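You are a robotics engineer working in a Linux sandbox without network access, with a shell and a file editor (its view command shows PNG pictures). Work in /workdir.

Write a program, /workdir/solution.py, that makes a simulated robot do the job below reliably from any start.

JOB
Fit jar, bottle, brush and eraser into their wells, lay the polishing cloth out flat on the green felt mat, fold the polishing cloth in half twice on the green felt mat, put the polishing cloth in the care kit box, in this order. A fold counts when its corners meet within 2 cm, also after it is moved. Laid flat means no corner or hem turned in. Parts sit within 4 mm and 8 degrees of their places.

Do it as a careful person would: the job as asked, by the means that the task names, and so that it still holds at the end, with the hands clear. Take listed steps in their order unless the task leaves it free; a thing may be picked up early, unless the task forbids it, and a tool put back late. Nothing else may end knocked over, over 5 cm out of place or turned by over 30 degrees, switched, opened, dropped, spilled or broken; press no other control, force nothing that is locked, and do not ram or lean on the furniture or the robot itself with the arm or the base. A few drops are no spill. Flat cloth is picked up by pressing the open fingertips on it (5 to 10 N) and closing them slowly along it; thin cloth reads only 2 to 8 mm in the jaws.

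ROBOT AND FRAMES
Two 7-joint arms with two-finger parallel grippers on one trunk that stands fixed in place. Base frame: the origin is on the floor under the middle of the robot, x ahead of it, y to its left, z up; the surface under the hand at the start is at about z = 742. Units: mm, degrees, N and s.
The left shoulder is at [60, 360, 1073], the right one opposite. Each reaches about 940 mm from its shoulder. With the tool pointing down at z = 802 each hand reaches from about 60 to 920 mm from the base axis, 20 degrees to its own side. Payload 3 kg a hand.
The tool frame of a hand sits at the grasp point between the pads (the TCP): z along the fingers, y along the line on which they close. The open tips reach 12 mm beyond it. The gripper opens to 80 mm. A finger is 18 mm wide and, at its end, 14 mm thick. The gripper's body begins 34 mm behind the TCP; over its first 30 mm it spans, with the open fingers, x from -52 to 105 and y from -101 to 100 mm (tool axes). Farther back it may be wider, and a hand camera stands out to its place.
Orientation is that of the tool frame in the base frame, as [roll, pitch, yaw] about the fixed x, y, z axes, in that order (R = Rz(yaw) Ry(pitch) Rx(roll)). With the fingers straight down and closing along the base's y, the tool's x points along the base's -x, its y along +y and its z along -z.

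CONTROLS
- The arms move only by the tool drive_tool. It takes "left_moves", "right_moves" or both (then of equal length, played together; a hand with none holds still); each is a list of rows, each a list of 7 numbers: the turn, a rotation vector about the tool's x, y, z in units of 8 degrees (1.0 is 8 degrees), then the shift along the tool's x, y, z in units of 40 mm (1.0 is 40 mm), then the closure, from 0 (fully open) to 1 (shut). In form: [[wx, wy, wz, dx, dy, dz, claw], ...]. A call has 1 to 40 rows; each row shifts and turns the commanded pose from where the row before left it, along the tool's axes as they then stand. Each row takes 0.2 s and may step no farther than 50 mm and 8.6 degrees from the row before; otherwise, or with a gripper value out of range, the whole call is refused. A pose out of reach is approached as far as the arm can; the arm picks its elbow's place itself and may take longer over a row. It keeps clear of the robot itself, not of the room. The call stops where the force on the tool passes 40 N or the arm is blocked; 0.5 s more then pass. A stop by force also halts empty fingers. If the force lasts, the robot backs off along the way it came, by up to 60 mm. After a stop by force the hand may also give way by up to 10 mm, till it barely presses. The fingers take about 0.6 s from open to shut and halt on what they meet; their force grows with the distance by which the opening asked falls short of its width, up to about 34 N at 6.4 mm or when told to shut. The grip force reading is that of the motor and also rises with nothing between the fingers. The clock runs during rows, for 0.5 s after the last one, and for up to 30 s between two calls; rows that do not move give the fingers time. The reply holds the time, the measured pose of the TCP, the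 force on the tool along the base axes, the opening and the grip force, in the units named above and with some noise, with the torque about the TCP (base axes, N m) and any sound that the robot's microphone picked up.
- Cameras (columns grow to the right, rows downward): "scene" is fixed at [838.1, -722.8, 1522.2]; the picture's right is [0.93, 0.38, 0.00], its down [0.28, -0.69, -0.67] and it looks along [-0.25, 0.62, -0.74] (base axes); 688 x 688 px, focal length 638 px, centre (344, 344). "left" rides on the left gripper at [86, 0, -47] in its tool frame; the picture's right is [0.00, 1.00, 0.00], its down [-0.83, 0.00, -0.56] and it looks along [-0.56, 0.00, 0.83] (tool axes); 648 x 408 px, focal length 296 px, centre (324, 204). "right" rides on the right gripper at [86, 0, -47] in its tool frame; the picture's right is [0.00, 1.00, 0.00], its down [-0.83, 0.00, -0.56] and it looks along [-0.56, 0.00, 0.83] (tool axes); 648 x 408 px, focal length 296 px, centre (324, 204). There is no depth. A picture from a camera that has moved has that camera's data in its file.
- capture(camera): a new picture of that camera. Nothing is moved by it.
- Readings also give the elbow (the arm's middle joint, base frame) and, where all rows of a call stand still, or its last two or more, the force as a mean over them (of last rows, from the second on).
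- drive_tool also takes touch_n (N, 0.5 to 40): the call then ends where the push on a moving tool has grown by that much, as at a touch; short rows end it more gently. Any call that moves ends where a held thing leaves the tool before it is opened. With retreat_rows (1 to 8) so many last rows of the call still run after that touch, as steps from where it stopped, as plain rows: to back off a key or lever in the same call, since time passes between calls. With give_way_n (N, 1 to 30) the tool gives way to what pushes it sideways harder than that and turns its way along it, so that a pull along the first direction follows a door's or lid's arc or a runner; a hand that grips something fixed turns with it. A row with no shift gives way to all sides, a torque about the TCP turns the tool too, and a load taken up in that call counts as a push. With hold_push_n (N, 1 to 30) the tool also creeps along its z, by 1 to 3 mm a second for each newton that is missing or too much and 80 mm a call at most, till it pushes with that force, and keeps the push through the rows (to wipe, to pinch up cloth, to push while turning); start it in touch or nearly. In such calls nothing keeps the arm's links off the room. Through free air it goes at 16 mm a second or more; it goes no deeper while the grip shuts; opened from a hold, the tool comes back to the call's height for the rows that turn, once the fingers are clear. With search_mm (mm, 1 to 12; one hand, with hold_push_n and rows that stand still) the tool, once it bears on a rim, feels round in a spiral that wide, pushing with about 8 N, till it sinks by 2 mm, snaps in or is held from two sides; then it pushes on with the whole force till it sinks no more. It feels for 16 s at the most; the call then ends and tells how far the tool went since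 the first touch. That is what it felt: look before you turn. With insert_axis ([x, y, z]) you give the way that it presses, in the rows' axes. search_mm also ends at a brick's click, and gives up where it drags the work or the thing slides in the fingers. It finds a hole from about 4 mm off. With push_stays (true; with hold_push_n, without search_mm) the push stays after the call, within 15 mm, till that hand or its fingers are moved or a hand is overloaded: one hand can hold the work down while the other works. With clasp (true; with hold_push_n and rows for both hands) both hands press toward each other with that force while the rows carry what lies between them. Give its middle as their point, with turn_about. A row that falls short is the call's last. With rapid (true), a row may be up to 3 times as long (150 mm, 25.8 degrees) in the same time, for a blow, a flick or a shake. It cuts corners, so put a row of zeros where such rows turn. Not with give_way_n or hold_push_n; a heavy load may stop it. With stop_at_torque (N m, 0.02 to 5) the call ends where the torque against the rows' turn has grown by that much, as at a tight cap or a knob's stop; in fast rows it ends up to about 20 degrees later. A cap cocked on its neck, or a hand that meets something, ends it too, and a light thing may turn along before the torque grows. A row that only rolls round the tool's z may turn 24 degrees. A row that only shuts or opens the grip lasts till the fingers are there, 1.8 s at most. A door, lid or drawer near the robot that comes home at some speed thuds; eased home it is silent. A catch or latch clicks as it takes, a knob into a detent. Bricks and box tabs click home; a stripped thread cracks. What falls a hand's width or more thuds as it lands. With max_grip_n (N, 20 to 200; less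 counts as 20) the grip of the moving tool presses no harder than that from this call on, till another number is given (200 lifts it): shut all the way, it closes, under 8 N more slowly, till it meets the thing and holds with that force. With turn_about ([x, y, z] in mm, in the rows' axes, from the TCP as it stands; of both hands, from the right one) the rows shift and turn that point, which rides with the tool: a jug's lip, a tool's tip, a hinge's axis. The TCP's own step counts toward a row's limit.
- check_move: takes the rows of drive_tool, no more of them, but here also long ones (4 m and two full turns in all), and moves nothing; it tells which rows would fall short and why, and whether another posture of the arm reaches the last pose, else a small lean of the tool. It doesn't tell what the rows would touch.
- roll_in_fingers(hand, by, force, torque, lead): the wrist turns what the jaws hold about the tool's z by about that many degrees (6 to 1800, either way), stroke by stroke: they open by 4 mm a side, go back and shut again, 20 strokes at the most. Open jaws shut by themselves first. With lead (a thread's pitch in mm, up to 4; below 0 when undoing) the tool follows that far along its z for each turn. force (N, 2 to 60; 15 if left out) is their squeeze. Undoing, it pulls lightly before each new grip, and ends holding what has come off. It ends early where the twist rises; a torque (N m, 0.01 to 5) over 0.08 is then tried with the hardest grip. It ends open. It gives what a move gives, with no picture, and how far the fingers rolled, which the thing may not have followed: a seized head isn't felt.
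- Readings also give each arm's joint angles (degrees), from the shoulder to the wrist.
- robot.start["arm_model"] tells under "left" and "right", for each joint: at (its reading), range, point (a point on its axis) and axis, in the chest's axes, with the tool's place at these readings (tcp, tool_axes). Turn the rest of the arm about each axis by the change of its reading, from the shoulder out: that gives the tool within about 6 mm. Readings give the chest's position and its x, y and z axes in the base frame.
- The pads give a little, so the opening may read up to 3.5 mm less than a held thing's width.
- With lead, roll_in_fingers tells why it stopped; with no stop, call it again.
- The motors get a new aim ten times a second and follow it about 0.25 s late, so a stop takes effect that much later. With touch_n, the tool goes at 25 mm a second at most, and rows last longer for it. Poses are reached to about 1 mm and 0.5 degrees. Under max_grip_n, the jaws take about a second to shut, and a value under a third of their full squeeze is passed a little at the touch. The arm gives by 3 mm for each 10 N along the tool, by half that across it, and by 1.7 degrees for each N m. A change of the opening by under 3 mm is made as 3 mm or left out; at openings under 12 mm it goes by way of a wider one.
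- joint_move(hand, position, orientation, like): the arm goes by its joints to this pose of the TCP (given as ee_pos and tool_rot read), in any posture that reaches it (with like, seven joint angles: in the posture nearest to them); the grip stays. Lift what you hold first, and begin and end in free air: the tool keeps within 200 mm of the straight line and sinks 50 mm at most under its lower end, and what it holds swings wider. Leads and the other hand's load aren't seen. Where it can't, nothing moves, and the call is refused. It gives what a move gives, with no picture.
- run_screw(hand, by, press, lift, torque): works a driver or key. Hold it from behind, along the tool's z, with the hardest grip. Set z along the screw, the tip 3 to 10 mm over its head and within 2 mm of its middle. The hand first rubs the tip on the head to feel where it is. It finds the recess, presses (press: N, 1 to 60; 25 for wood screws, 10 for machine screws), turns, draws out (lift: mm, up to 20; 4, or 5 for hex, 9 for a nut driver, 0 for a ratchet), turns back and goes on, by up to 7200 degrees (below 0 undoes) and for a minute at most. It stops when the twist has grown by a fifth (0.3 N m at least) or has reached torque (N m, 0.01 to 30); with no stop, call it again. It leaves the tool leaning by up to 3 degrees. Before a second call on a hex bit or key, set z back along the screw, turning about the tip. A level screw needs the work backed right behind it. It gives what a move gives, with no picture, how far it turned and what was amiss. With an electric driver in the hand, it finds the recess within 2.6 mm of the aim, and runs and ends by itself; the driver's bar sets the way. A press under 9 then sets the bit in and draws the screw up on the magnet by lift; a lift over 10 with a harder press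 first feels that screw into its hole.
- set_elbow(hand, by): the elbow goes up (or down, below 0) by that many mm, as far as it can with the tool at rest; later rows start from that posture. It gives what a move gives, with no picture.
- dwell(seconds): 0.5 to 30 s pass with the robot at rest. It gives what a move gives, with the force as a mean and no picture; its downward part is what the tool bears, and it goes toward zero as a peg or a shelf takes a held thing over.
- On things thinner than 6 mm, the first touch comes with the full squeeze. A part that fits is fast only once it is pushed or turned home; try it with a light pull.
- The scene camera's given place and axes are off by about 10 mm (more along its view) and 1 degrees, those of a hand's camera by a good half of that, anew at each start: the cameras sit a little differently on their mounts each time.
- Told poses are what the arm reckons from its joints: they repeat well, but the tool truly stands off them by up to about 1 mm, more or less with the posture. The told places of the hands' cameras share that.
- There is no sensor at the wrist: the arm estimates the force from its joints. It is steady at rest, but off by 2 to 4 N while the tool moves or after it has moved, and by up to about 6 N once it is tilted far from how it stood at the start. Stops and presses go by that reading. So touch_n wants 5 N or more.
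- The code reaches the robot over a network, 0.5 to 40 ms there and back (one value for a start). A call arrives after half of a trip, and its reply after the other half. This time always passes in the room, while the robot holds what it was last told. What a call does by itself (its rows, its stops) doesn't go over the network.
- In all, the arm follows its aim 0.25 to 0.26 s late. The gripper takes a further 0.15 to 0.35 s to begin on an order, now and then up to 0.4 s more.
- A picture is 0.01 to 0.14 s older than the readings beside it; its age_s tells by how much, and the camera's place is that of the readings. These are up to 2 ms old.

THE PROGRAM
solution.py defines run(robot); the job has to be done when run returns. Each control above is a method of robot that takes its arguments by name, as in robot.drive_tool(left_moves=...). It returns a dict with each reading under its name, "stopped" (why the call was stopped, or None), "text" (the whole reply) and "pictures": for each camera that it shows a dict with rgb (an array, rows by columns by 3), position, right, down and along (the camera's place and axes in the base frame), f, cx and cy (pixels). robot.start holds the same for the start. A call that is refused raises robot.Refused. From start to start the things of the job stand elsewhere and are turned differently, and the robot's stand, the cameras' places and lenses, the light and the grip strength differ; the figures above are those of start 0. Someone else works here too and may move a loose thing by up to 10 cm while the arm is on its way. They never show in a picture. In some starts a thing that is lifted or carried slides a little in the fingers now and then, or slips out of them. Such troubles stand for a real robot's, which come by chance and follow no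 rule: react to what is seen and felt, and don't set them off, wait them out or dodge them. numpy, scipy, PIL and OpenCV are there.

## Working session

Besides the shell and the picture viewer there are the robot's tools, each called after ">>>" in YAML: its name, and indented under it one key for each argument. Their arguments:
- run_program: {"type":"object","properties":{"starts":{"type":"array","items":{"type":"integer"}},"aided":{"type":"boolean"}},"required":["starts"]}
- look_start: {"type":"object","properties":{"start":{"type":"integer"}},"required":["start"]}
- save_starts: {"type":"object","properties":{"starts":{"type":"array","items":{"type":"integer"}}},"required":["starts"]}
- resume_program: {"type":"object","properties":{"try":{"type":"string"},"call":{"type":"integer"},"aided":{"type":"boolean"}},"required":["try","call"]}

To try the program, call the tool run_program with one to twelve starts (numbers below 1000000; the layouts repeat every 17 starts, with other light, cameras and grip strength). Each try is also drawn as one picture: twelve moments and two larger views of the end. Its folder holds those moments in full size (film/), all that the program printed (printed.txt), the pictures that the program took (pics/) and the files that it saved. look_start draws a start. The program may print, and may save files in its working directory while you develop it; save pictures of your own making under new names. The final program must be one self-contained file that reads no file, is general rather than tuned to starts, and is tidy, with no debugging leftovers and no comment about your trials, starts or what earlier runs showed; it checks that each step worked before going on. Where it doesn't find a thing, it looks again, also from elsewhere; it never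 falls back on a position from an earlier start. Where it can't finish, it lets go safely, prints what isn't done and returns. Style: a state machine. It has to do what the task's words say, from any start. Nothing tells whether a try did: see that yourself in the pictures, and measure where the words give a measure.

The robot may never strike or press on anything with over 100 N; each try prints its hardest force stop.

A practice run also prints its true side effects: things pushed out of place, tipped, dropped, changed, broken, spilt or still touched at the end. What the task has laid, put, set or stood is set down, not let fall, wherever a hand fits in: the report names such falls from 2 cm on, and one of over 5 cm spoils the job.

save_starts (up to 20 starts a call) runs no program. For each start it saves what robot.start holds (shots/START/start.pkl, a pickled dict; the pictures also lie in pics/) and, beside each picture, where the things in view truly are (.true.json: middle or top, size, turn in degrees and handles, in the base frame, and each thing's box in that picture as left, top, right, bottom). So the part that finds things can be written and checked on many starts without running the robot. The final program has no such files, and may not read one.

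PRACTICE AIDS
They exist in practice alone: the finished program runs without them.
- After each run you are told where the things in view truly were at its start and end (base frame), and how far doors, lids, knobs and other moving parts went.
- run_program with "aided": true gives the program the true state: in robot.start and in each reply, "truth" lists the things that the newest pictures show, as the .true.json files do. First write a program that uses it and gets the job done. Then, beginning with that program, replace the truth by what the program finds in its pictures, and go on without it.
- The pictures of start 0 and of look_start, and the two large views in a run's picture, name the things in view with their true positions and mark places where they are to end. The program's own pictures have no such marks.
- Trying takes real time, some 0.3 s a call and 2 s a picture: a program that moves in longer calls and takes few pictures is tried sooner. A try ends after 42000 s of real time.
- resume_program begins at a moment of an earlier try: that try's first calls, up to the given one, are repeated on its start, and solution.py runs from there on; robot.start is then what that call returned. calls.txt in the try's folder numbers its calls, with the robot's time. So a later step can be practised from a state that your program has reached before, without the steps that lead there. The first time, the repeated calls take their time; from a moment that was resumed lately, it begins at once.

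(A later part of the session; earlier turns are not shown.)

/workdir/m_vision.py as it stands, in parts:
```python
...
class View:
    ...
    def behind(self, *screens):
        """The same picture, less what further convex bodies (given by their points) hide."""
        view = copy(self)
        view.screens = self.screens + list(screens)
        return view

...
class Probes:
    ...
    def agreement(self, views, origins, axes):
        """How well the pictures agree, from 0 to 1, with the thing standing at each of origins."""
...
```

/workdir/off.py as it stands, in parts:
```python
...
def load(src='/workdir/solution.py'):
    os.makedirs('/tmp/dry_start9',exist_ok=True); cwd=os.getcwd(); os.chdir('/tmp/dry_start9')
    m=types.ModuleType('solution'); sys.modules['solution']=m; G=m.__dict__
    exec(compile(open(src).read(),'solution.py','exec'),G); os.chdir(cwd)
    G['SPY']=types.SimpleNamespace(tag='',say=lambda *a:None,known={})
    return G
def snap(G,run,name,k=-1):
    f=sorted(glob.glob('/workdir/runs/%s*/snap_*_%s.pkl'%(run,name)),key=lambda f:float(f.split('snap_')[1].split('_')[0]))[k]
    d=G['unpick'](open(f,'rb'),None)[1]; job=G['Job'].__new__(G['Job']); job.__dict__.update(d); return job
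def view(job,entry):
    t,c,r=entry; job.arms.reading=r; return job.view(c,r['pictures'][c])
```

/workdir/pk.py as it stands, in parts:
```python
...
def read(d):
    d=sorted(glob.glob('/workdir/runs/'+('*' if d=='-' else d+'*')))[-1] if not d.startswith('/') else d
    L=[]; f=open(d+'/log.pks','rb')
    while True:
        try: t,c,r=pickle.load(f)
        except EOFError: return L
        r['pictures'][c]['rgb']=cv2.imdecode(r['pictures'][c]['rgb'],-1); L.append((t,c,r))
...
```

```bash
cd /workdir && cat m_vision.py
```

```text
# ---------------------------------------------------------------------------
# Pictures
# ---------------------------------------------------------------------------

ORANGE, YELLOW, GREEN, PALE, DARK, FELT, GLARE = (1 << bit for bit in range(7))


class Camera:
    """What has been learnt about a hand camera: its white, and how it sits on its mount."""

    def __init__(self):
        self.white = None
        self.mount = Frame.upright(0, 0, 0, 0)

    def balance(self, views):
        """Takes the pale table for white; its tint comes from what is not overexposed."""
        pixels = np.vstack([view.rgb[::3, ::3].reshape(-1, 3) for view in views]).astype(float)
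        rough = np.median(pixels[pixels.min(axis=1) >= np.percentile(pixels.min(axis=1), 80)], axis=0)
        pale = pixels[(pixels / rough).min(axis=1) > 0.75 * (pixels / rough).max(axis=1)]
        level = np.percentile(pale.mean(axis=1), 85)
        pale = pale[pale.max(axis=1) < 250]
        tint = np.median(pale[pale.sum(axis=1) >= np.percentile(pale.sum(axis=1), 90)], axis=0)
        self.white = tint / tint.mean() * (level if level < 250 else 290)


class View:
    """One picture of a hand camera, with the tool's frame and opening at that moment."""

    def __init__(self, camera, picture, tool, opening):
        self.camera, self.tool = camera, tool
        self.screens = list(tool(finger_points(opening)).reshape(2, -1, 3))
        self.rgb = picture["rgb"]
        self.told = Frame(picture["position"], np.array([picture[k] for k in ("right", "down", "along")]).T)
        self.focal, self.centre = picture["f"], vec(picture["cx"] - 0.5, picture["cy"] - 0.5)

    @property
    def frame(self):
        return self.told @ self.camera.mount

    def project(self, points, frame=None):
        local = (frame or self.frame).inverse()(points)
        return local[..., :2] / np.maximum(local[..., 2:], 1.0) * self.focal + self.centre

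    def ground(self, pixels, z):
        """Where the rays through pixels meet the level z."""
        rays = np.insert((pixels - self.centre) / self.focal, 2, 1.0, axis=-1) @ self.frame.axes.T
        return self.frame.origin + rays * (z - self.frame.origin[2]) / np.minimum(rays[..., 2:], -0.05)

    @cached_property
    def colours(self):
        return cv2.GaussianBlur((self.rgb / self.camera.white).astype(np.float32), (0, 0), 0.7)

    @cached_property
    def classes(self):
        hue, saturation, value = cv2.split(cv2.cvtColor(cv2.GaussianBlur(self.colours, (0, 0), 1.0), cv2.COLOR_RGB2HSV))
        strong = (saturation > 0.27) & (value > 0.1)
        return (ORANGE * (strong & (hue < 36)) + YELLOW * (strong & (hue > 35) & (hue < 75))
                + GREEN * (strong & (hue > 146) & (hue < 175)) + PALE * ((saturation < 0.15) & (value > 0.5))
                + GLARE * ((value > 1.2) | (self.rgb.max(axis=2) > 250)) + DARK * (value < 0.3)
                + FELT * ((hue > 75) & (hue < 175) & (value < 0.72) & (saturation > 0.03)))

    def behind(self, *screens):
        """The same picture, less what further convex bodies (given by their points) hide."""
        view = copy(self)
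        view.screens = self.screens + list(screens)
        return view

    @property
    def clear(self):
        """The part of the picture that the fingers and other screens leave free."""
        mask = np.ones(self.rgb.shape[:2], np.uint8)
        for screen in self.screens:
            if self.frame.inverse()(screen)[:, 2].min() > 5:
                cv2.fillConvexPoly(mask, cv2.convexHull(self.project(screen).astype(np.int32)), 0)
        return cv2.erode(mask, np.ones((9, 9)), borderValue=0) > 0

    def lookup(self, image, pixels):
        column = np.clip(pixels[..., 0] + 0.5, 0, image.shape[1] - 1).astype(int)
        row = np.clip(pixels[..., 1] + 0.5, 0, image.shape[0] - 1).astype(int)
        return image[row, column]


# ---------------------------------------------------------------------------
# Finding things by their colours
# ---------------------------------------------------------------------------


@dataclass
class Probes:
    """Points in a thing's frame that should (or, around it, should not) show some colour classes."""
    points: np.ndarray
    classes: np.ndarray
    inside: np.ndarray
    normals: np.ndarray = None

    @staticmethod
    def flat(*groups):
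        return Probes(np.vstack([points for points, _, _ in groups]),
                      np.concatenate([[classes] * len(points) for points, classes, _ in groups]),
                      np.concatenate([[inside] * len(points) for points, _, inside in groups]))

    def agreement(self, views, origins, axes):
        """How well the pictures agree, from 0 to 1, with the thing standing at each of origins."""
        hits, seen, facing = np.zeros((3, 2, len(origins)))
        points = origins[:, None] + self.points @ axes.T
        for view in views:
            weights = np.ones(points.shape[:2])
            if self.normals is not None:
                frontal = np.sum(unit(view.frame.origin - points) * (self.normals @ axes.T), axis=-1)
                weights = np.where(self.inside, np.maximum(frontal - 0.15, 0), np.abs(frontal) < 0.3)
            pixels = view.project(points)
            shown = weights * view.lookup(view.clear, pixels)
            right = shown * ((view.lookup(view.classes, pixels) & self.classes > 0) == self.inside)
            for k, group in enumerate((self.inside, ~self.inside)):
                hits[k] += right[:, group].sum(axis=1)
                seen[k] += shown[:, group].sum(axis=1)
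                facing[k] += weights[:, group].sum(axis=1) / len(views)
        return np.prod(hits / (np.maximum(seen, 0.6 * facing) + 1e-9), axis=0)

    def search(self, views, spots, attitudes, pivot=(0, 0, 0)):
        """The best agreement and its frame among attitudes, with the thing's point pivot on one of spots."""
        best = (0.0, None)
        for axes, first in product(attitudes, range(0, len(spots), 2000)):
            origins = spots[first:first + 2000] - axes @ pivot
            scores = self.agreement(views, origins, axes)
            if scores.max() > best[0]:
                best = (scores.max(), Frame(origins[scores.argmax()], axes))
        return best


def around(centre, reach, step):
    steps = np.arange(-reach, reach + 1e-6, step)
    return lattice(centre[0] + steps, centre[1] + steps, (centre[2],))


def rectangle(centre, size, z, spacing, margin=0.0):
    """Points along a rectangle's sides, counter-clockwise, and their tangents."""
    corners = np.array([(1, -1), (1, 1), (-1, 1), (-1, -1), (1, -1)]) * np.array(size) / 2 + centre
    points, tangents = [], []
    for start, end in zip(corners, corners[1:]):
        length = np.linalg.norm(end - start)
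        for along in np.linspace(margin + spacing / 4, length - margin - spacing / 4, max(2, round(length / spacing))):
            points.append((*(start + unit(end - start) * along), z))
            tangents.append((*unit(end - start), 0))
    return np.array(points), np.array(tangents)


def circle(centre, radius, z, count):
    angles = np.arange(count) * 2 * np.pi / count
    spokes = np.c_[np.cos(angles), np.sin(angles), 0 * angles]
    return vec(*centre, z) + radius * spokes, np.cross(UP, spokes)


def find_mat(views):
    probes = Probes.flat((rectangle((0, 0), np.subtract(MAT_SIZE, 30), 0, 40)[0], FELT, True),
                         (rectangle((0, 0), np.add(MAT_SIZE, 30), 0, 40)[0], FELT, False))
    return probes.search(views, around((720, 0, MAT_Z), 300, 10), [turned(yaw) for yaw in (0, -4, 4, -8, 8)])


def find_box(views, mat):
    floor = lattice(np.linspace(-125, 50, 6), np.linspace(-85, 85, 6), (TRAY_FLOOR - MAT_Z,))
    insert = rectangle((101, 0), (66, 190), INSERT_TOP - MAT_Z, 25)[0]
    walls = rectangle((0, 0), np.add(BOX_SIZE, 2), BOX_TOP - MAT_Z - 4, 12)[0]
    probes = Probes.flat((np.vstack([floor, insert]), PALE, True), (walls, PALE, False))
    score, box = probes.search(views, mat(around((0, -280, 0), 200, 8)), [turned(yaw) for yaw in range(-30, 31, 6)])
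    if box is None:
        return score, box
    return probes.search(views, around(box.origin, 9, 1.5), [turned(box.yaw + yaw) for yaw in range(-4, 5)])


# ---------------------------------------------------------------------------
# Measuring things by their edges
# ---------------------------------------------------------------------------


@dataclass
class Model:
    """A thing to fit. outline(view, place) gives edge points and tangents in the thing's frame."""
    place: Frame
    outline: object
    freedom: tuple
    darker_inside: bool = False
    support: float = 0.0


def mat_outline(view, place):
    return rectangle((0, 0), MAT_SIZE, 0, 14, margin=6)


def box_outline(seated):
    """The rims of the empty wells, and the lines where the dark walls meet the tray's pale floor."""
    level = INSERT_TOP - MAT_Z
    rims = [circle(part.well, (part.size[0] + WELL_PLAY) / 2, level, 36) if part.round else
            rectangle(part.well, np.add(part.size[1::-1], WELL_PLAY), level, 4, margin=2)
            for part in PARTS if part not in seated]
    walls, tangents = rectangle((0, 0), BOX_INSIDE, 0, 14, margin=20)
    walls, tangents = walls[walls[:, 0] < 35], tangents[walls[:, 0] < 35]

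    def outline(view, place):
        from_inside = np.sum((place.inverse()(view.frame.origin) - walls) * np.cross(UP, tangents), axis=1) > 0
        lines = walls + np.where(from_inside, TRAY_FLOOR - MAT_Z, BOX_TOP - MAT_Z)[:, None] * UP, -tangents
        return tuple(np.vstack(column) for column in zip(lines, *rims))
    return outline


def find_edges(view, model, reach):
    """Searches across a model's outline. Returns the model's points, the pixels found and their normals."""
    points, tangents = model.outline(view, model.place)
    pixels = view.project(model.place(points))
    forward = view.project(model.place(points + tangents)) - pixels
    shown = view.lookup(view.clear, pixels)
    points, pixels, forward = points[shown], pixels[shown], forward[shown]
    if not len(points):
        return points, pixels, pixels, 0
    scale = view.focal / np.linalg.norm(model.place(points) - view.frame.origin, axis=1)
    forward = unit(forward)
    outward = forward[:, ::-1] * (-1, 1)
    widest = max(3.0, reach * scale.max())
    offsets = np.arange(-widest - 2, widest + 2.01, 0.25)
    across = (pixels[:, None] + offsets[:, None] * outward[:, None]).astype(np.float32)
    profile = sum(cv2.remap(view.colours, across + (shift * forward[:, None]).astype(np.float32), None,
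                            cv2.INTER_LINEAR, borderMode=cv2.BORDER_REPLICATE) for shift in (-2, -1, 0, 1, 2)) / 5
    slope = 4 * ndimage.gaussian_filter1d(profile, 2.5, axis=1, order=1)
    grey = slope.mean(axis=2)
    tint = np.linalg.norm(slope - grey[..., None], axis=2)
    strength = grey if model.darker_inside else np.hypot(grey, 3 * tint)
    limit = np.maximum(3.0, reach * scale)[:, None]
    peaks = (strength >= ndimage.maximum_filter1d(strength, 3, axis=1)) & (np.abs(offsets) < limit)
    best = np.argmax(strength * peaks * (1 - 0.6 * (offsets / limit) ** 2), axis=1)
    good = (strength * peaks)[np.arange(len(best)), best] > 0.015
    found = pixels + offsets[best][:, None] * outward
    return points[good], found[good], outward[good], len(points)


def fit(models, views, reaches, cameras=()):
    """Moves models, and the mounts of cameras, till their outlines lie on the edges in views."""
    anchors = [model.place for model in models] + [Frame.upright(0, 0, 0, 0)] * len(cameras)
    freedom = np.array([model.freedom for model in models] + [(6, 6, 6, 0.7, 0.7, 0.7)] * len(cameras), float)
    free = freedom > 0

    def apply(values):
        changes = np.zeros(freedom.shape)
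        changes[free] = values * freedom[free]
        frames = [anchor.nudged(change) for anchor, change in zip(anchors, changes)]
        for model, frame in zip(models, frames):
            model.place = frame
        for camera, frame in zip(cameras, frames[len(models):]):
            camera.mount = frame

    def misses(model, view, points, pixels, normals, count):
        return np.sum((view.project(model.place(points)) - pixels) * normals, axis=1)

    def residuals(values):
        apply(values)
        return np.concatenate([misses(*sighting) for sighting in sightings] + [0.3 * values])

    values = np.zeros(free.sum())
    for reach in reaches:
        sightings = [(model, view, *find_edges(view, model, reach)) for model in models for view in views]
        values = least_squares(residuals, values, loss="cauchy", f_scale=max(0.5, reach / 3), max_nfev=15).x
        apply(values)
    for model in models:
        own = [sighting for sighting in sightings if sighting[0] is model]
        model.support = sum(np.sum(np.abs(misses(*s)) < 1.2) for s in own) / max(20, sum(s[-1] for s in own))


# ---------------------------------------------------------------------------
# The looks of the parts
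# ---------------------------------------------------------------------------


@dataclass(frozen=True)
class Band:
    """A slice of a part in one colour: a prism with rounded corners and rounded lower and upper edges."""
    low: float
    high: float
    length: float
    width: float
    corner: float
    roundings: tuple
    colour: int

    def ring(self, z, inset=0.0, count=48):
        angles = (np.arange(count) + 0.5) * 2 * np.pi / count
        spokes = np.c_[np.cos(angles), np.sin(angles), 0 * angles]
        core = vec(self.length / 2 - self.corner, self.width / 2 - self.corner, 0)
        return np.sign(spokes) * core + spokes * (self.corner - inset) + z * UP

    @cached_property
    def vertices(self):
        under, over = self.roundings
        arc = [(1 - math.sin(angle), 1 - math.cos(angle)) for angle in np.radians((0, 30, 60, 90))]
        return np.vstack([self.ring(self.low + under * rise, under * inset) for rise, inset in arc]
                         + [self.ring(self.high - over * rise, over * inset) for rise, inset in arc])

    def side(self, z, inset=0.0):
        """Evenly spread points round the side, and their normals."""
        points, tangents = resample(self.ring(z, inset), 8.0)
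        return points, np.cross(tangents, UP)


LOOKS = {
    JAR: (Band(0, 29.6, 50.4, 50.4, 25.2, (2.2, 0), ORANGE), Band(29.6, 43, 50, 50, 25, (0, 1.4), YELLOW)),
    BOTTLE: (Band(0, 17.2, 34, 34, 17, (3.2, 0), PALE), Band(17.2, 60.3, 34.4, 34.4, 17.2, (0, 0), GREEN),
             Band(60.3, 74.4, 34.2, 34.2, 17.1, (0, 9), PALE), Band(74.4, 92, 24.4, 24.4, 12.2, (0, 1.1), GREEN)),
    BRUSH: (Band(0, 20.5, 68, 24, 2, (0, 0), DARK), Band(20.5, 36, 72.2, 28, 4.6, (0.8, 4), ORANGE)),
    ERASER: (Band(0, 32, 50.3, 18.5, 2.3, (2.3, 2.3), YELLOW),),
}


def resample(loop, spacing):
    """Evenly spaced points and tangents along a closed polygon."""
    loop = np.vstack([loop, loop[:1]])
    legs = np.diff(loop, axis=0)
    run = np.concatenate([[0], np.cumsum(np.linalg.norm(legs, axis=1))])
    stations = np.arange(spacing / 2, run[-1], spacing)
    leg = np.searchsorted(run, stations) - 1
    return loop[leg] + unit(legs[leg]) * (stations - run[leg])[:, None], unit(legs[leg])


def part_outline(part, sunk=-1.0):
    """The outlines of a part's bands, less what nearer bands hide and what is sunk in a well."""
    def outline(view, place):
        bands, hulls, edges = LOOKS[part], [], []
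        eye = place.inverse()(view.frame.origin)[2]
        for band in bands:
            pixels = view.project(place(band.vertices)).astype(np.float32)
            order = cv2.convexHull(pixels, returnPoints=False)[:, 0]
            hulls.append(pixels[order])
            edges.append(resample(band.vertices[order], 2.0))
        for k, (points, tangents) in enumerate(edges):
            nearer = hulls[k + 1:] * bool(eye > bands[k].high) + hulls[:k] * bool(eye < bands[k].low)
            bare = [all(cv2.pointPolygonTest(hull, pixel.tolist(), True) < -1 for hull in nearer)
                    for pixel in view.project(place(points))]
            bare &= points[:, 2] > sunk
            edges[k] = points[bare], tangents[bare]
        return tuple(np.vstack(column) for column in zip(*edges))
    return outline


@cache
def part_probes(part):
    bands, groups = LOOKS[part], []
    top = bands[-1]
    for band in bands:
        for z in np.linspace(band.low, band.high, 2 + math.ceil((band.high - band.low) / 12))[1:-1]:
            groups.append((*band.side(z), band.colour, True))
            groups.append((*band.side(z, -5), top.colour, False))
    for inset in (3, top.width / 3):
        face = top.side(top.high, inset)[0]
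        groups.append((face, np.tile(UP, (len(face), 1)), top.colour | GLARE * (part is JAR), True))
        face = bands[0].side(0, inset)[0]
        groups.append((face, np.tile(-UP, (len(face), 1)), bands[0].colour, True))
    for z, rise, band in ((top.high + 3.5, 1, top), (-3.5, -1, bands[0])):
        rim, normals = band.side(z, -3.5)
        groups += [(rim, unit(normals + slope * rise * UP), top.colour, False) for slope in (0.4, 1, 2.5)]
    probes = Probes.flat(*[(points, colour, inside) for points, _, colour, inside in groups])
    probes.normals = np.vstack([normals for _, normals, _, _ in groups])
    return probes


def find_part(part, views, spots):
    """Looks for a part standing on one of spots. Returns how well the pictures agree, and its place."""
    colour = LOOKS[part][-1].colour
    tops = [view.project(spots + (part.size[2] - 2) * UP) for view in views]
    likely = np.any([view.lookup(view.clear & (view.classes & colour > 0), top) for view, top in zip(views, tops)], axis=0)
    yaws = (0,) if part.round else range(0, 180, 15)
    score, place = part_probes(part).search(views, spots[likely], [turned(yaw) for yaw in yaws])
    if place is None:
        return score, place
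    yaws = (0,) if part.round else (-8, -4, 0, 4, 8)
    return part_probes(part).search(views, around(place.origin, 4, 1), [turned(place.yaw + yaw) for yaw in yaws])


def fit_part(part, views, place, shift, turn):
    """Fits a part by its edges; shift and turn give its freedom along and about its own axes."""
    model = Model(place, part_outline(part), (*shift, *(turn * vec(1, 1, not part.round))))
    fit([model], views, (5, 3, 1.5))
    return model


def find_any_way(part, views, spots):
    """Looks for a part standing, lying or leaning over one of spots. Returns its merit and its place."""
    probes = part_probes(part)
    colours = sum({band.colour for band in LOOKS[part]} - {PALE, DARK})
    votes = sum(view.lookup(view.classes & colours > 0, view.project(spots + 22 * UP)).astype(int) for view in views)
    spots = spots[votes >= min(2, len(views))]
    best = (0.0, None)
    for pitch, roll in [(pitch, 0) for pitch in (0, 30, 60, 90, 120, 180)] + [(0, 30), (0, 60), (0, 90)] * (not part.round):
        leaning = (pitch + roll) % 90 > 0
        height = np.abs(turned(0, pitch, roll)[2]) @ part.size / 2
        attitudes = [turned(yaw, pitch, roll) for yaw in range(0, 360, 24)]
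        score, place = probes.search(views, spots + height * UP, attitudes, part.middle)
        if score < 0.15:
            continue
        for step in (4, 4, 2, 2, 1):
            nudges = np.vstack([np.zeros(3), UP, -UP] + [np.eye(3)[:2], -np.eye(3)[:2]] * leaning) * 2 * step
            steps = (0, -step, step)
            score, place = probes.search(views, place(part.middle) + lattice(steps, steps, steps if leaning else (0,)),
                                         Rotation.from_rotvec(nudges, degrees=True).as_matrix() @ place.axes, part.middle)
        plumb = np.abs(place.axes[2]).round()
        model = fit_part(part, views, place, *((vec(5, 5, 5), 8) if leaning else (5 * (1 - plumb), 8 * plumb)))
        merit = 0.7 * model.support + 0.3 * score - 0.08 * leaning - 0.03 * bool(pitch + roll)
        if merit > best[0]:
            best = merit, plainest(part, model.place)
    return best


def plainest(part, place):
    """Of the frames that give a part the same look, the one that is nearest to upright and has a level y."""
    if part is ERASER and place.tilt > 90:
        place = place @ Frame((0, 0, part.size[2]), turned(0, 0, 180))
    if place.tilt < UPRIGHT:
        return Frame.upright(*place.origin, place.yaw)
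    return place @ Frame.upright(0, 0, 0, bearing(place.axes[2]) * part.round)
```

```bash
cd /workdir && cat m_fabric.py devjob.py x4.py x13.py off.py
```

```text
# ---------------------------------------------------------------------------
# The looks of the cloth
# ---------------------------------------------------------------------------

CLOTH_SIDE = 302.0


def redness(view):
    red, green, blue = cv2.split(view.colours)
    return np.minimum(red - green, 3 * (green - blue)) / (red + green + 0.05)


class Silhouette:
    """The cloth from above: the largest patch of ground that is orange in every view that shows it."""

    def __init__(self, views, centre, level=MAT_Z + 2):
        origin = np.round(centre[:2]) - (400, 560)
        ground = lattice(origin[0] + np.arange(800), origin[1] + np.arange(1120), (level,)).reshape(1120, 800, 3)
        seen, bare = np.zeros((2, *ground.shape[:2]), bool)
        for view in views:
            pixels = view.project(ground).astype(np.float32)
            shown = view.lookup(view.clear, pixels)
            seen |= shown
            bare |= shown & (cv2.remap(redness(view), pixels, None, cv2.INTER_LINEAR) < 0.07)
        mask = cv2.morphologyEx((seen & ~bare).astype(np.uint8), cv2.MORPH_OPEN, np.ones((3, 3)))
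        contours = cv2.findContours(mask, cv2.RETR_EXTERNAL, cv2.CHAIN_APPROX_NONE)[0]
        contour = max(contours, key=cv2.contourArea, default=np.zeros((1, 1, 2), np.int32))
        inside = cv2.fillPoly(np.zeros_like(mask), [contour], 1)
        self.rim = contour[:, 0] + origin
        self.points = ground[inside > 0][:, :2]
        self.centre = self.points.mean(axis=0)
        self.share = len(self.points) / CLOTH_SIDE ** 2
        hidden = ndimage.binary_dilation(~seen, iterations=3)[contour[:, 0, 1], contour[:, 0, 0]]
        self.cut = self.rim[hidden]

    @property
    def found(self):
        return self.share > 0.08

    @property
    def whole(self):
        return self.found and len(self.cut) < 15

    @property
    def yaw(self):
        """The turn of the smallest rectangle round it, between -45 and 45 degrees."""
        return wrap(cv2.minAreaRect(self.rim.astype(np.float32))[2], 90)

    def extent(self, direction):
        return np.ptp(self.rim @ heading(direction))

    def edge(self, direction, aside=0.0, length=110.0):
        """The middle and the outward bearing of a stretch of the rim that faces in direction."""
        out, left = heading(direction), heading(direction + 90)
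        local = (self.rim - self.centre) @ np.c_[left, out] - (aside, 0)
        stations = np.arange(-length / 2, length / 2 + 1, 5)
        depths = [local[np.abs(local[:, 0] - station) < 2, 1].max(initial=-np.inf) for station in stations]
        met = np.isfinite(depths)
        slope, depth = np.polyfit(stations[met], np.array(depths)[met], 1)
        return self.centre + left * aside + out * depth, direction - math.degrees(math.atan(slope))

    def corners(self, yaw):
        """Its outermost points: near left, near right, far right and far left."""
        return np.array([self.rim[np.argmax(self.rim @ heading(yaw + turn))] for turn in (135, 225, 315, 45)])

    def worst_corner(self):
        """Of the points where its edges would meet, the one farthest off the rim: how far, the point, its bearing."""
        found = []
        for direction in self.yaw + np.arange(0, 360, 90):
            (first, facing), (second, turned_facing) = self.edge(direction, 80, 60), self.edge(direction + 90, -80, 60)
            normals = np.array([heading(facing), heading(turned_facing)])
            point = np.linalg.lstsq(normals, np.sum(normals * (first, second), axis=1), rcond=None)[0]
            found.append((np.linalg.norm(self.rim - point, axis=1).min(), point, direction + 45))
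        return max(found, key=lambda corner: corner[0])

    @property
    def spread(self):
        return self.share > 0.985

    @property
    def flat(self):
        return self.spread and self.worst_corner()[0] < 7

    def folded(self, times):
        """Whether it has the outline of a cloth folded in half so many times."""
        short, long = sorted(self.extent(self.yaw + turn) for turn in (0, 90))
        if times == 1:
            return 0.47 < self.share < 0.59 and short < 172 and 285 < long < 328
        return 0.22 < self.share < 0.34 and long < 190

    def stayed(self, view, slack):
        """Whether a later picture still shows cloth all over it, but for slack along the rim."""
        points = self.points[::23]
        points = points[[cv2.pointPolygonTest(self.rim.astype(np.float32), point.tolist(), True) > slack for point in points]]
        pixels = view.project(np.insert(points, 2, MAT_Z + 2, axis=1))
        shown = view.lookup(view.clear, pixels)
        return np.sum(view.lookup(redness(view), pixels)[shown] < 0.07) < 8 + 0.01 * shown.sum()
import pickle,time,glob,os,traceback,io
np.set_printoptions(precision=1,suppress=True,linewidth=200)
class Spy:
    def __init__(s,robot):
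        s.r=robot; s.start=robot.start; s.Refused=robot.Refused; s.log=[]; s.n=0; s.truth=robot.start.get('truth'); s.last=robot.start; s.tag=''
        s.f=open('trace.txt','w'); s.pic=open('log.pks','wb'); s.k=0; s.known={}
    def say(s,*a): print(*a,file=s.f,flush=True)
    def __getattr__(s,name):
        def f(**k):
            t=time.time(); r=getattr(s.r,name)(**k); s.n+=1
            if 'clock' in r:
                s.last=r
                hs=[h for h in HANDS if h+'_moves' in k or k.get('hand')==h]
                line='#%d t=%.1f real %.0f n=%d %s %s'%(s.n,r['clock'],time.time()-t,len(k.get('left_moves') or k.get('right_moves') or []),{a:b for a,b in k.items() if 'moves' not in a} or '',r['stopped'] or '')
                for h in hs: line+=' | %s %s %s F%s o%.1f g%.0f'%(h[0],r[h+'_ee_pos'],r[h+'_tool_rot'],r[h+'_force'],r[h+'_opening'],r[h+'_grip_force'])
                extra=[l for l in r['text'].split('\n') if not l.startswith(('left','right','clock','chest','stopped')) or ' hand' in l[:12]]
                s.say(line,*extra)
            if name=='capture':
                d={**s.last,**r}; c=k['camera']; p=dict(d['pictures'][c]); p['rgb']=cv2.imencode('.png',p['rgb'],[cv2.IMWRITE_PNG_COMPRESSION,1])[1]; d['pictures']={c:p}
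                pickle.dump((s.tag,c,d),s.pic); s.pic.flush(); s.say('#%d pic %d %s %s'%(s.n,s.k,c,s.tag)); s.k+=1
                for t in r.get('truth',[]):
                    n=t['name']; v=np.array(t.get('own_corners') or t.get('centre') or t.get('top')).round().astype(int).tolist()
                    v=(v,t.get('turn'),t.get('lies_open'),t.get('top_z'))
                    if s.known.get(n)!=v:
                        s.known[n]=v; s.say('     truth',n,*[x for x in v if x is not None])
            return r
        return f
class Pick(pickle.Pickler):
    def persistent_id(s,o):
        if isinstance(o,Spy): return 'spy'
        if isinstance(o,Part): return 'part:'+o.name
        if isinstance(o,type) and o.__name__ in globals() and globals()[o.__name__] is o: return 'class:'+o.__name__
def unpick(f,spy):
    u=pickle.Unpickler(f)
    u.persistent_load=lambda i: spy if i=='spy' else next(p for p in PARTS if p.name==i[5:]) if i[:5]=='part:' else globals()[i[6:]]
    return u.load()
QUIET=('choose_part','let_go','carry_part','study_cloth','take_part','survey','insert_part','place_strip','place_packet')
def note(*a): SPY.say('   >',*a)
def spread(C): return [round(float(np.linalg.norm(np.subtract(C[i],C[j])))) for i,j in((0,1),(1,2),(2,3),(3,0),(0,2),(1,3))]
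_see=ClothStates.see_cloth
def see_noted(self,*a,**k):
    c=_see(self,*a,**k); K=c.corners(c.yaw); t=SPY.known.get('polishing cloth')
    note('cloth share %.3f yaw %.1f'%(c.share,c.yaw),c.centre.round(),K.astype(int).tolist(),spread(K),'TRUE',t and (spread(t[0]),t[2:]))
    return c
ClothStates.see_cloth=see_noted
def run(robot):
    global SPY
    SPY=spy=Spy(robot); job=Job(spy); name='survey'
    if RESUME:
        best=None
        for f in glob.glob('/workdir/runs/%s*/snap_*.pkl'%RESUME[0]):
            if abs(float(f.split('snap_')[1].split('_')[0])-robot.start['clock'])<0.6 and (best is None or f>best): 
                d=unpick(open(f,'rb'),spy)
                if np.allclose(d[1]['arms'].reading['right_ee_pos']+d[1]['arms'].reading['left_ee_pos'],robot.start['right_ee_pos']+robot.start['left_ee_pos'],atol=1): best=f; name,state=d
        job.__dict__.update(state); name=RESUME[1] if len(RESUME)>1 else name
    k=[0]
    def wrapped(n,fn):
        def w():
            spy.tag=n; k[0]+=1
            with open('snap_%.1f_%03d_%s.pkl'%(job.arms.reading['clock'],k[0],n),'wb') as f: Pick(f).dump((n,{a:b for a,b in job.__dict__.items() if type(b).__name__!="function"}))
            spy.say('== %s %s (after call %d)'%(n,job.part.name if job.part else '',spy.n)); n in QUIET or print(n,end=' ')
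            if n in STOP.split(','): return None
            t=time.process_time(); nxt=fn(); spy.say('   cpu %.1f'%(time.process_time()-t)); return nxt
        w.__name__=n; return w
    import inspect,re
    src=open('/workdir/solution.py').read()
    for n in set(re.findall(r'self\.(\w+)(?= if | else |$|,|\))',src,re.M))|{name}:
        fn=getattr(type(job),n,None)
        if inspect.isfunction(fn) and len(inspect.signature(fn).parameters)==1 and 'def %s(self)'%n in src: setattr(job,n,wrapped(n,getattr(job,n)))
    job.survey_=getattr(job,name)
    try: job.run(job.survey_)
    except Exception: traceback.print_exc(); spy.say(traceback.format_exc())

def show(self,tag,*hands):
    old=SPY.tag; SPY.tag=tag; SPY.known.pop('polishing cloth',None)
    for h in hands: self.look(h) if h in HANDS else self.robot.capture(camera=h)
    t=SPY.known.get('polishing cloth'); SPY.tag=old; hs=[h for h in hands if h in HANDS] or ['right']
    SPY.say('   @',tag,t and t[0],t and t[-1],'o',[self.arms.opening(h) for h in hs],self.arms.pose(hs[0])[:3].round().astype(int).tolist())
Job.show=show

import os
START=int((os.getcwd().split('start')[-1].split('/')[0] or 0) if 'start' in os.getcwd() else 0)
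N=START%12
JOG_DISTANCE=(72,66,60)[N%3]
SQUARE=N//3%2
print('VARIANT',START,'jog',JOG_DISTANCE,'square',SQUARE)
if not SQUARE: ClothWork.square_corner=lambda *a: None
_carry=ClothWork.carry_cloth
def carry_cloth(self,poses,way,rows,**k):
    _carry(self,poses,way,rows,**k)
    if rows is SECOND_LAY: self.show('over','left')
    if rows is SECOND_LIFT: self.show('Dlift','left')
ClothWork.carry_cloth=carry_cloth
_spread=ClothWork.spread_out
def spread_out(self,*a):
    if SPY.tag=='fold_twice': self.show('risen','left')
    _spread(self,*a)
    if SPY.tag=='fold_twice': self.show('after','left')
ClothWork.spread_out=spread_out
_lying=ClothStates.layer_left_lying
def lying(self,p):
    r=_lying(self,p); SPY.say('   @@ lying',r); return r
ClothStates.layer_left_lying=lying
"""helpers: load solution + snapshots + pictures offline"""
import sys,glob,os,types,numpy as np
from pk import read
def load(src='/workdir/solution.py'):
    os.makedirs('/tmp/dry_start9',exist_ok=True); cwd=os.getcwd(); os.chdir('/tmp/dry_start9')
    m=types.ModuleType('solution'); sys.modules['solution']=m; G=m.__dict__
    exec(compile(open(src).read(),'solution.py','exec'),G); os.chdir(cwd)
    G['SPY']=types.SimpleNamespace(tag='',say=lambda *a:None,known={})
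    return G
def snap(G,run,name,k=-1):
    f=sorted(glob.glob('/workdir/runs/%s*/snap_*_%s.pkl'%(run,name)),key=lambda f:float(f.split('snap_')[1].split('_')[0]))[k]
    d=G['unpick'](open(f,'rb'),None)[1]; job=G['Job'].__new__(G['Job']); job.__dict__.update(d); return job
def view(job,entry):
    t,c,r=entry; job.arms.reading=r; return job.view(c,r['pictures'][c])
```

```bash
cd /workdir && ls runs/102_start231 | head -60 && head -130 runs/102_start231/trace.txt | grep -v "truth care" | cut -c1-200 | head -120; cat pt.py pk.py
```

```text
calls.txt
film
film.png
log.pks
pics
printed.txt
snap_155.7_001_take_part.pkl
snap_155.7_002_free_part.pkl
snap_172.4_003_choose_part.pkl
snap_172.4_004_inspect_part.pkl
snap_183.7_005_choose_part.pkl
snap_183.7_006_take_part.pkl
snap_183.7_007_free_part.pkl
snap_197.1_008_choose_part.pkl
snap_197.1_009_inspect_part.pkl
snap_210.5_010_choose_part.pkl
snap_210.5_011_take_part.pkl
snap_210.5_012_free_part.pkl
snap_229.6_013_choose_part.pkl
snap_229.6_014_inspect_part.pkl
snap_240.9_015_choose_part.pkl
snap_240.9_016_take_part.pkl
snap_251.5_017_choose_part.pkl
snap_251.5_018_inspect_part.pkl
snap_261.7_019_choose_part.pkl
snap_261.7_020_take_part.pkl
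snap_272.0_021_choose_part.pkl
snap_272.0_022_inspect_part.pkl
snap_282.5_023_choose_part.pkl
snap_282.5_024_take_part.pkl
snap_293.1_025_choose_part.pkl
snap_293.1_026_inspect_part.pkl
snap_303.5_027_choose_part.pkl
snap_303.5_028_take_part.pkl
snap_314.5_029_choose_part.pkl
snap_314.5_030_inspect_part.pkl
snap_326.5_031_choose_part.pkl
snap_326.5_032_take_part.pkl
snap_337.2_033_choose_part.pkl
snap_337.2_034_inspect_part.pkl
snap_347.7_035_choose_part.pkl
snap_347.7_036_take_part.pkl
snap_347.7_037_free_part.pkl
snap_359.5_038_choose_part.pkl
snap_359.5_039_inspect_part.pkl
snap_369.9_040_choose_part.pkl
snap_369.9_041_take_part.pkl
snap_369.9_042_free_part.pkl
snap_381.5_043_choose_part.pkl
snap_381.5_044_inspect_part.pkl
snap_391.9_045_choose_part.pkl
snap_391.9_046_take_part.pkl
snap_399.0_047_choose_part.pkl
snap_399.0_048_inspect_part.pkl
snap_409.3_049_choose_part.pkl
snap_409.3_050_take_part.pkl
snap_409.3_051_free_part.pkl
solution.py
trace.txt
== take_part eraser (after call 0)
   cpu 8.0
== free_part eraser (after call 0)
#1 t=164.5 real 4 n=1   | r [763.2, -469.7, 909.4] [180.0, 15.3, -81.7] F[-0.6, 0.4, 0.7] o79.8 g0
#2 t=167.0 real 2 n=10   | r [739.0, -375.6, 889.8] [-179.7, -0.1, -150.0] F[1.1, 0.5, 0.0] o2.8 g0
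#3 t=168.3 real 1 n=4   | r [738.8, -376.2, 815.0] [-179.8, -0.2, -149.8] F[-0.6, 0.6, -0.2] o0.0 g12
#4 t=170.1 real 1 n=6 {'touch_n': 6} stopped in row 6 (right hand): the force on the tool changed by as much as was asked; the commanded pose now lies on the row's line, as far along as the tool got |
#5 t=172.4 real 2 n=9   | r [698.3, -375.1, 802.8] [-179.8, -0.2, -149.8] F[-0.3, 0.2, 0.6] o0.0 g12
   cpu 0.1
== choose_part eraser (after call 5)
   cpu 0.0
== inspect_part eraser (after call 5)
#6 t=173.8 real 1 n=4   | r [698.4, -375.3, 890.5] [-179.8, -0.2, -149.8] F[0.7, 1.2, -1.0] o0.0 g12
#7 t=176.7 real 2 n=12   | r [695.4, -321.6, 910.2] [179.9, 14.7, 129.0] F[0.0, 0.9, -0.6] o79.8 g0
#8 pic 0 right inspect_part
     truth shoe cream jar [758, -254, 771]
     truth sole wash bottle [758, -311, 796]
     truth polish brush [773, -378, 768]
     truth suede eraser [739, -377, 773]
     truth polishing cloth [[623, 332, 744], [550, 220, 743], [834, 187, 743], [899, 280, 749]] 0.39 774.0
     truth green felt mat [710, -15, 742]
     truth number one cube [580, 540, 754]
     truth harbour style block [642, 545, 754]
     truth dune style block [580, 630, 754]
     truth number zero cube [642, 630, 754]
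     truth meadow style block [704, 630, 754]
     truth sale header [780, 560, 781]
#9 t=177.5 real 0 n=1   | r [695.4, -321.3, 910.3] [179.9, 14.7, 129.1] F[0.2, 0.5, -0.7] o79.8 g0
#10 t=180.0 real 1 n=10   | r [672.1, -400.8, 909.8] [-179.8, 15.1, -160.4] F[-1.0, 1.4, 0.2] o79.8 g0
#11 pic 1 right inspect_part
#12 t=180.8 real 0 n=1   | r [672.1, -400.9, 909.8] [-179.8, 15.1, -160.5] F[-1.0, 1.2, 0.2] o79.8 g0
#13 t=183.7 real 2 n=12   | r [750.9, -447.0, 909.6] [179.7, 15.2, -80.8] F[-0.2, 0.8, -0.2] o79.8 g0
#14 pic 2 right inspect_part
   cpu 2.4
== choose_part eraser (after call 14)
   cpu 0.0
== take_part eraser (after call 14)
   cpu 4.0
== free_part eraser (after call 14)
#15 t=190.7 real 3 n=1   | r [751.1, -446.8, 909.8] [179.8, 15.2, -80.9] F[-0.5, 0.3, -0.5] o79.8 g0
#16 t=192.1 real 1 n=4   | r [739.2, -375.8, 890.3] [-179.9, 25.0, -59.7] F[-0.3, -0.7, -1.0] o44.8 g0
#17 t=193.6 real 1 n=5   | r [739.4, -376.0, 805.5] [179.8, 24.9, -60.1] F[0.1, 0.7, -0.9] o0.0 g31
#18 t=194.8 real 1 n=6 {'touch_n': 6} stopped in row 3 (right hand): the force on the tool changed by as much as was asked; the commanded pose now lies on the row's line, as far along as the tool got 
#19 t=197.1 real 2 n=9   | r [699.9, -375.7, 803.7] [179.9, 24.8, -60.0] F[0.6, -0.1, -0.1] o0.0 g31
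   cpu 0.1
== choose_part eraser (after call 19)
   cpu 0.0
== inspect_part eraser (after call 19)
#20 t=198.4 real 1 n=4   | r [699.5, -375.7, 889.8] [179.9, 24.7, -60.0] F[-0.6, 0.2, -0.7] o0.0 g31
#21 t=203.6 real 3 n=23   | r [694.4, -320.3, 910.0] [179.8, 15.1, 129.2] F[-0.2, 0.2, -0.7] o79.8 g0
#22 pic 3 right inspect_part
     truth shoe cream jar [757, -254, 771]
     truth sole wash bottle [757, -311, 796]
     truth polish brush [772, -378, 768]
     truth suede eraser [737, -377, 773]
#23 t=204.3 real 0 n=1   | r [694.3, -320.5, 910.0] [179.8, 15.1, 129.3] F[-0.2, 0.2, -0.7] o79.8 g0
#24 t=206.8 real 2 n=10   | r [672.5, -399.4, 909.5] [179.9, 14.9, -160.8] F[-0.7, 1.7, -0.8] o79.8 g0
#25 pic 4 right inspect_part
#26 t=207.6 real 0 n=1   | r [672.5, -399.4, 909.5] [179.9, 15.0, -160.8] F[-0.8, 2.0, -0.2] o79.8 g0
#27 t=210.5 real 2 n=12   | r [751.5, -446.8, 909.4] [179.7, 14.8, -80.6] F[-0.4, -0.5, -0.6] o79.8 g0
#28 pic 5 right inspect_part
   cpu 2.4
== choose_part eraser (after call 28)
   cpu 0.0
== take_part eraser (after call 28)
   cpu 7.9
== free_part eraser (after call 28)
#29 t=221.5 real 5 n=1   | r [751.3, -446.8, 909.9] [179.7, 14.8, -80.7] F[-0.6, 0.5, -0.5] o79.8 g0
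#30 t=224.0 real 2 n=10   | r [736.0, -375.4, 890.4] [179.8, 0.1, -150.1] F[-0.3, 1.0, -1.0] o4.2 g0
#31 t=225.4 real 1 n=4   | r [735.2, -375.8, 817.0] [179.8, 0.1, -150.1] F[-0.4, 1.6, -0.3] o0.0 g22
#32 t=227.3 real 2 n=6 {'touch_n': 6} stopped in row 6 (right hand): the force on the tool changed by as much as was asked; the commanded pose now lies on the row's line, as far along as the tool got 
#33 t=229.6 real 2 n=9   | r [695.7, -375.2, 801.7] [179.8, 0.1, -150.1] F[0.1, 0.9, -0.6] o0.0 g22
   cpu 0.1
== choose_part eraser (after call 33)
   cpu 0.0
== inspect_part eraser (after call 33)
#34 t=231.0 real 1 n=4   | r [695.3, -375.9, 890.6] [179.8, 0.1, -150.1] F[0.6, 0.1, 0.0] o0.0 g22
#35 t=233.9 real 2 n=12   | r [693.0, -322.3, 909.7] [179.9, 14.8, 129.5] F[0.3, 0.7, 0.9] o79.5 g0
#36 pic 6 right inspect_part
     truth suede eraser [737, -377, 772]
#37 t=234.7 real 0 n=1   | r [693.0, -322.4, 909.8] [179.9, 14.8, 129.6] F[0.3, 0.8, 0.9] o79.5 g0
#38 t=237.2 real 2 n=10   | r [670.8, -399.7, 910.3] [-179.6, 15.0, -160.8] F[0.4, 0.3, 0.4] o79.5 g0
#39 pic 7 right inspect_part
#40 t=238.0 real 1 n=1   | r [670.7, -399.6, 910.0] [-179.6, 14.9, -160.8] F[0.0, 0.3, 0.9] o79.5 g0
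#41 t=240.9 real 2 n=12   | r [749.4, -446.7, 909.8] [-179.9, 15.1, -80.7] F[-1.1, 1.2, -0.2] o79.5 g0
#42 pic 8 right inspect_part
   cpu 2.9
== choose_part eraser (after call 42)
   cpu 0.0
== take_part eraser (after call 42)
#43 t=244.8 real 2 n=1   | r [749.4, -446.7, 909.9] [-179.9, 15.1, -80.8] F[-1.1, 1.2, -0.2] o79.5 g0
#44 t=248.1 real 2 n=14   | r [740.5, -376.7, 890.3] [-179.7, -0.4, 179.5] F[-0.5, 0.6, -1.6] o71.7 g0
#45 pic 9 right take_part
#46 t=249.5 real 1 n=4   | r [740.5, -376.6, 820.1] [-179.7, -0.4, 179.6] F[-0.2, 0.4, -0.8] o71.7 g0
#47 pic 10 right take_part
     truth sole wash bottle [758, -309, 797]
#48 t=250.3 real 1 n=1   | r [739.1, -377.2, 810.2] [180.0, 6.8, 179.5] F[-0.8, 0.7, -0.3] o71.7 g0
#49 t=251.5 real 1 n=6 {'touch_n': 10} stopped in row 3 (right hand): the force on the tool changed by as much as was asked; the commanded pose now lies on the row's line, as far along as the tool got
   cpu 0.5
== choose_part eraser (after call 49)
   cpu 0.0
== inspect_part eraser (after call 49)
#50 t=252.8 real 1 n=4   | r [739.4, -376.6, 889.2] [-179.7, 7.0, 179.9] F[-0.6, 2.0, -0.5] o71.7 g0
#51 t=254.9 real 1 n=8   | r [692.1, -321.2, 910.6] [180.0, 15.0, 128.9] F[-0.5, 1.0, 0.3] o79.5 g0
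#52 pic 11 right inspect_part
     truth sole wash bottle [756, -312, 796]
# python3 pt.py COLS SCALE state tag:cam,tag:cam run run ...
import sys
from pk import read
from vw import grid
ims=[];lab=[]
for r in sys.argv[4:]:
    L=read(r)
    for w in sys.argv[3].split(','):
        t,c,*n=w.split(':'); m=[i for i,x in enumerate(L) if x[0]==t and x[1][0]==c]
        if not m: continue
        i=m[int(n[0]) if n else -1]; im=L[i][2]['pictures'][L[i][1]]['rgb'][:,:,::-1]
        if c=='s':
            import cv2; im=cv2.resize(im[180:490,60:552],(648,408))
        ims.append(im); lab.append(f'{r} {i} {t}')
grid(ims,int(sys.argv[1]),'v/a.jpg',float(sys.argv[2]),lab)
import pickle,cv2,sys,glob,numpy as np
from vw import grid,crop
def read(d):
    d=sorted(glob.glob('/workdir/runs/'+('*' if d=='-' else d+'*')))[-1] if not d.startswith('/') else d
    L=[]; f=open(d+'/log.pks','rb')
    while True:
        try: t,c,r=pickle.load(f)
        except EOFError: return L
        r['pictures'][c]['rgb']=cv2.imdecode(r['pictures'][c]['rgb'],-1); L.append((t,c,r))
if __name__=='__main__':
    L=read(sys.argv[1]); cols=int(sys.argv[2]); sc=float(sys.argv[3]); sel=sys.argv[4:]
    idx=[]
    for s in sel:
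        if ':' in s: idx+=list(range(len(L)))[slice(*[int(x) if x else None for x in s.split(':')])]
        elif s.lstrip('-').isdigit(): idx.append(int(s)%len(L))
        else: idx+=[i for i,l in enumerate(L) if s in l[:2]]
    idx=idx or range(len(L))
    grid([crop(L[i][2]['pictures'][L[i][1]])[:,:,::-1] for i in idx],cols,'v/a.jpg',sc,[f'{i} {L[i][0]}' for i in idx])
```

```bash
cd /workdir && python3 pk.py 102 3 0.8 0 1 2 34 35 36 42 43 44 && grep "truth suede\|truth sole" runs/102_start231/trace.txt | tail -12
```

```text
     truth sole wash bottle [758, -311, 796]
     truth suede eraser [739, -377, 773]
     truth sole wash bottle [757, -311, 796]
     truth suede eraser [737, -377, 773]
     truth suede eraser [737, -377, 772]
     truth sole wash bottle [758, -309, 797]
     truth sole wash bottle [756, -312, 796]
     truth sole wash bottle [757, -312, 796]
     truth suede eraser [736, -377, 771]
     truth sole wash bottle [758, -310, 797]
     truth sole wash bottle [757, -311, 796]
     truth suede eraser [734, -377, 766]
```

View /workdir/v/a.jpg

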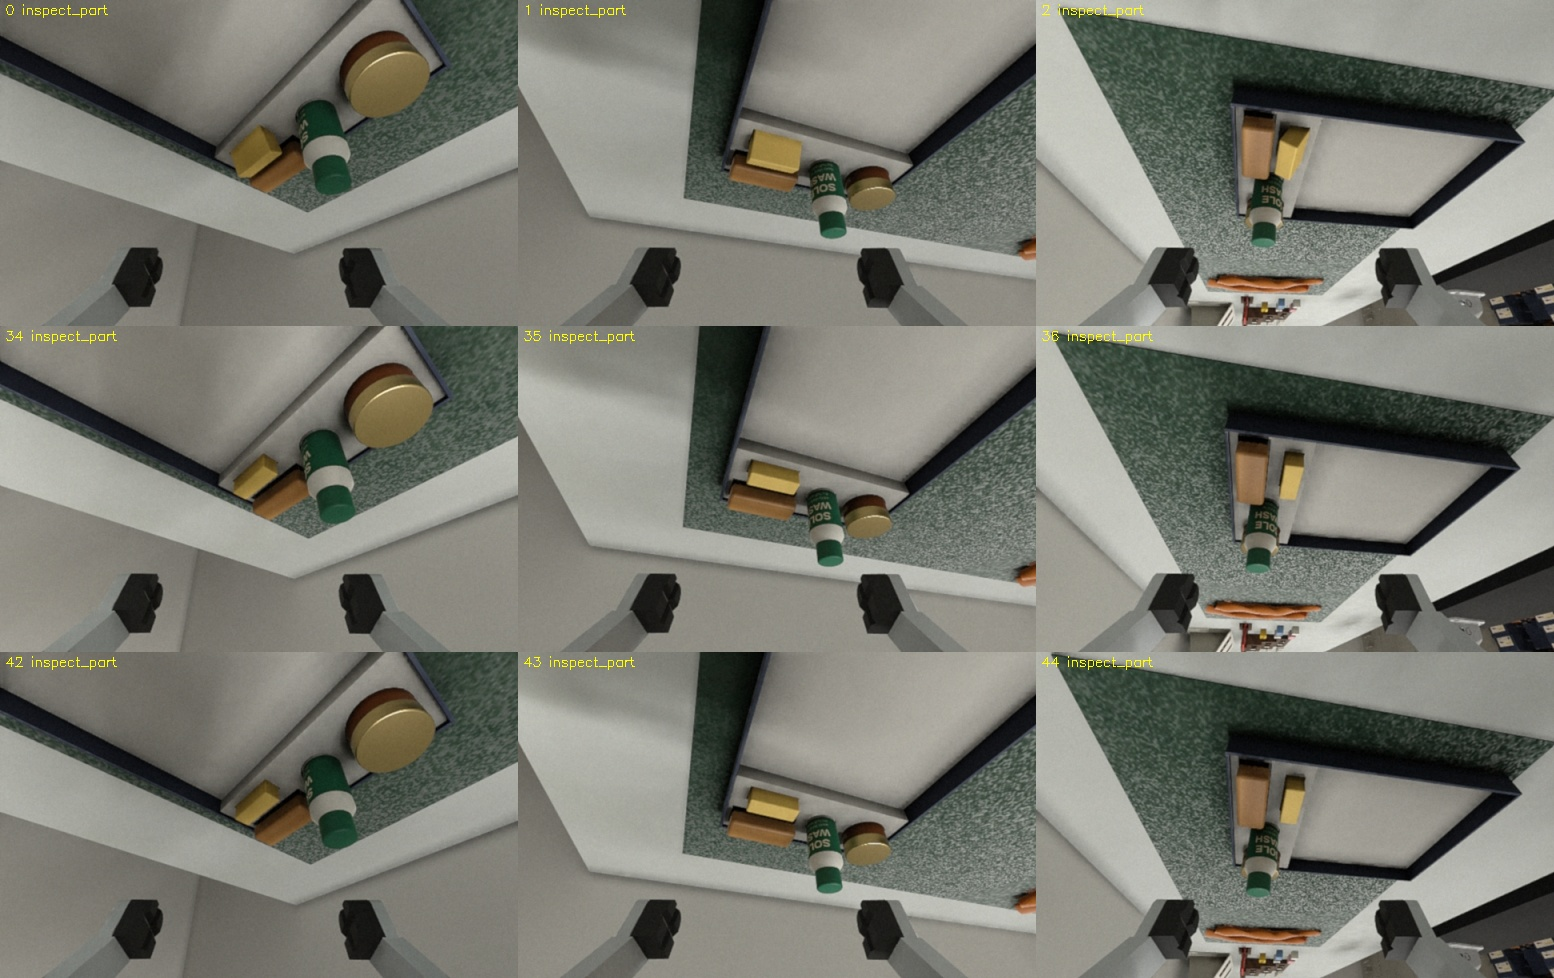

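```bash
cd /workdir && cat > t18.py <<'E'
from off import *
G=load(); L=read('102')
for snapk,idx in ((-3,(34,35,36)),(-1,(42,43,44))):
    job=snap(G,'102','choose_part',-1)
    views=[view(job,L[i]) for i in idx]
    part=G['ERASER']
    print(job.box.origin,job.box.yaw,job.box.tilt,[ (p.name,pl.origin.round(1),round(pl.tilt)) for p,pl in job.places.items()])
    seat=part.seat(job.box)
    for vs in ([views[0]],[views[1]],[views[2]],views):
        model=G['Model'](seat,G['part_outline'](part,14),(1,1,6,0,0,0))
        v2=[v.behind(*[pl(G['corners'](o)) for o,pl in job.places.items() if o!=part]) for v in vs]
        G['fit']([model],v2,(5,2,1))
        print(round(model.support,2),(model.place.origin-seat.origin).round(1),G['part_probes'](part).agreement(v2,seat.origin[None],seat.axes))
E
python3 t18.py
```

```text
[ 659.1 -319.1  742. ] -0.36294174729583484 0.0 [('jar', array([ 761.5, -253.7,  750. ]), 0), ('bottle', array([ 761.2, -311.7,  750. ]), 0), ('brush', array([ 776.8, -377.8,  750. ]), 0), ('eraser', array([ 725. , -377. ,  769.6]), 84)]
1.0 [-3.4 -1.5 -2.2] [0.7]
0.35 [-0.4  3.   0. ] [0.4]
0.98 [-5.6  6.  -4.2] [0.5]
0.99 [-4.8  0.7 -0.1] [0.6]
[ 659.1 -319.1  742. ] -0.36294174729583484 0.0 [('jar', array([ 761.5, -253.7,  750. ]), 0), ('bottle', array([ 761.2, -311.7,  750. ]), 0), ('brush', array([ 776.8, -377.8,  750. ]), 0), ('eraser', array([ 725. , -377. ,  769.6]), 84)]
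1.0 [-2.8 -1.6 -2.4] [0.8]
0.35 [-0.4  3.  -0. ] [0.4]
0.98 [-5.8  6.8 -5.6] [0.6]
0.99 [-4.6  0.8 -0.4] [0.7]
```

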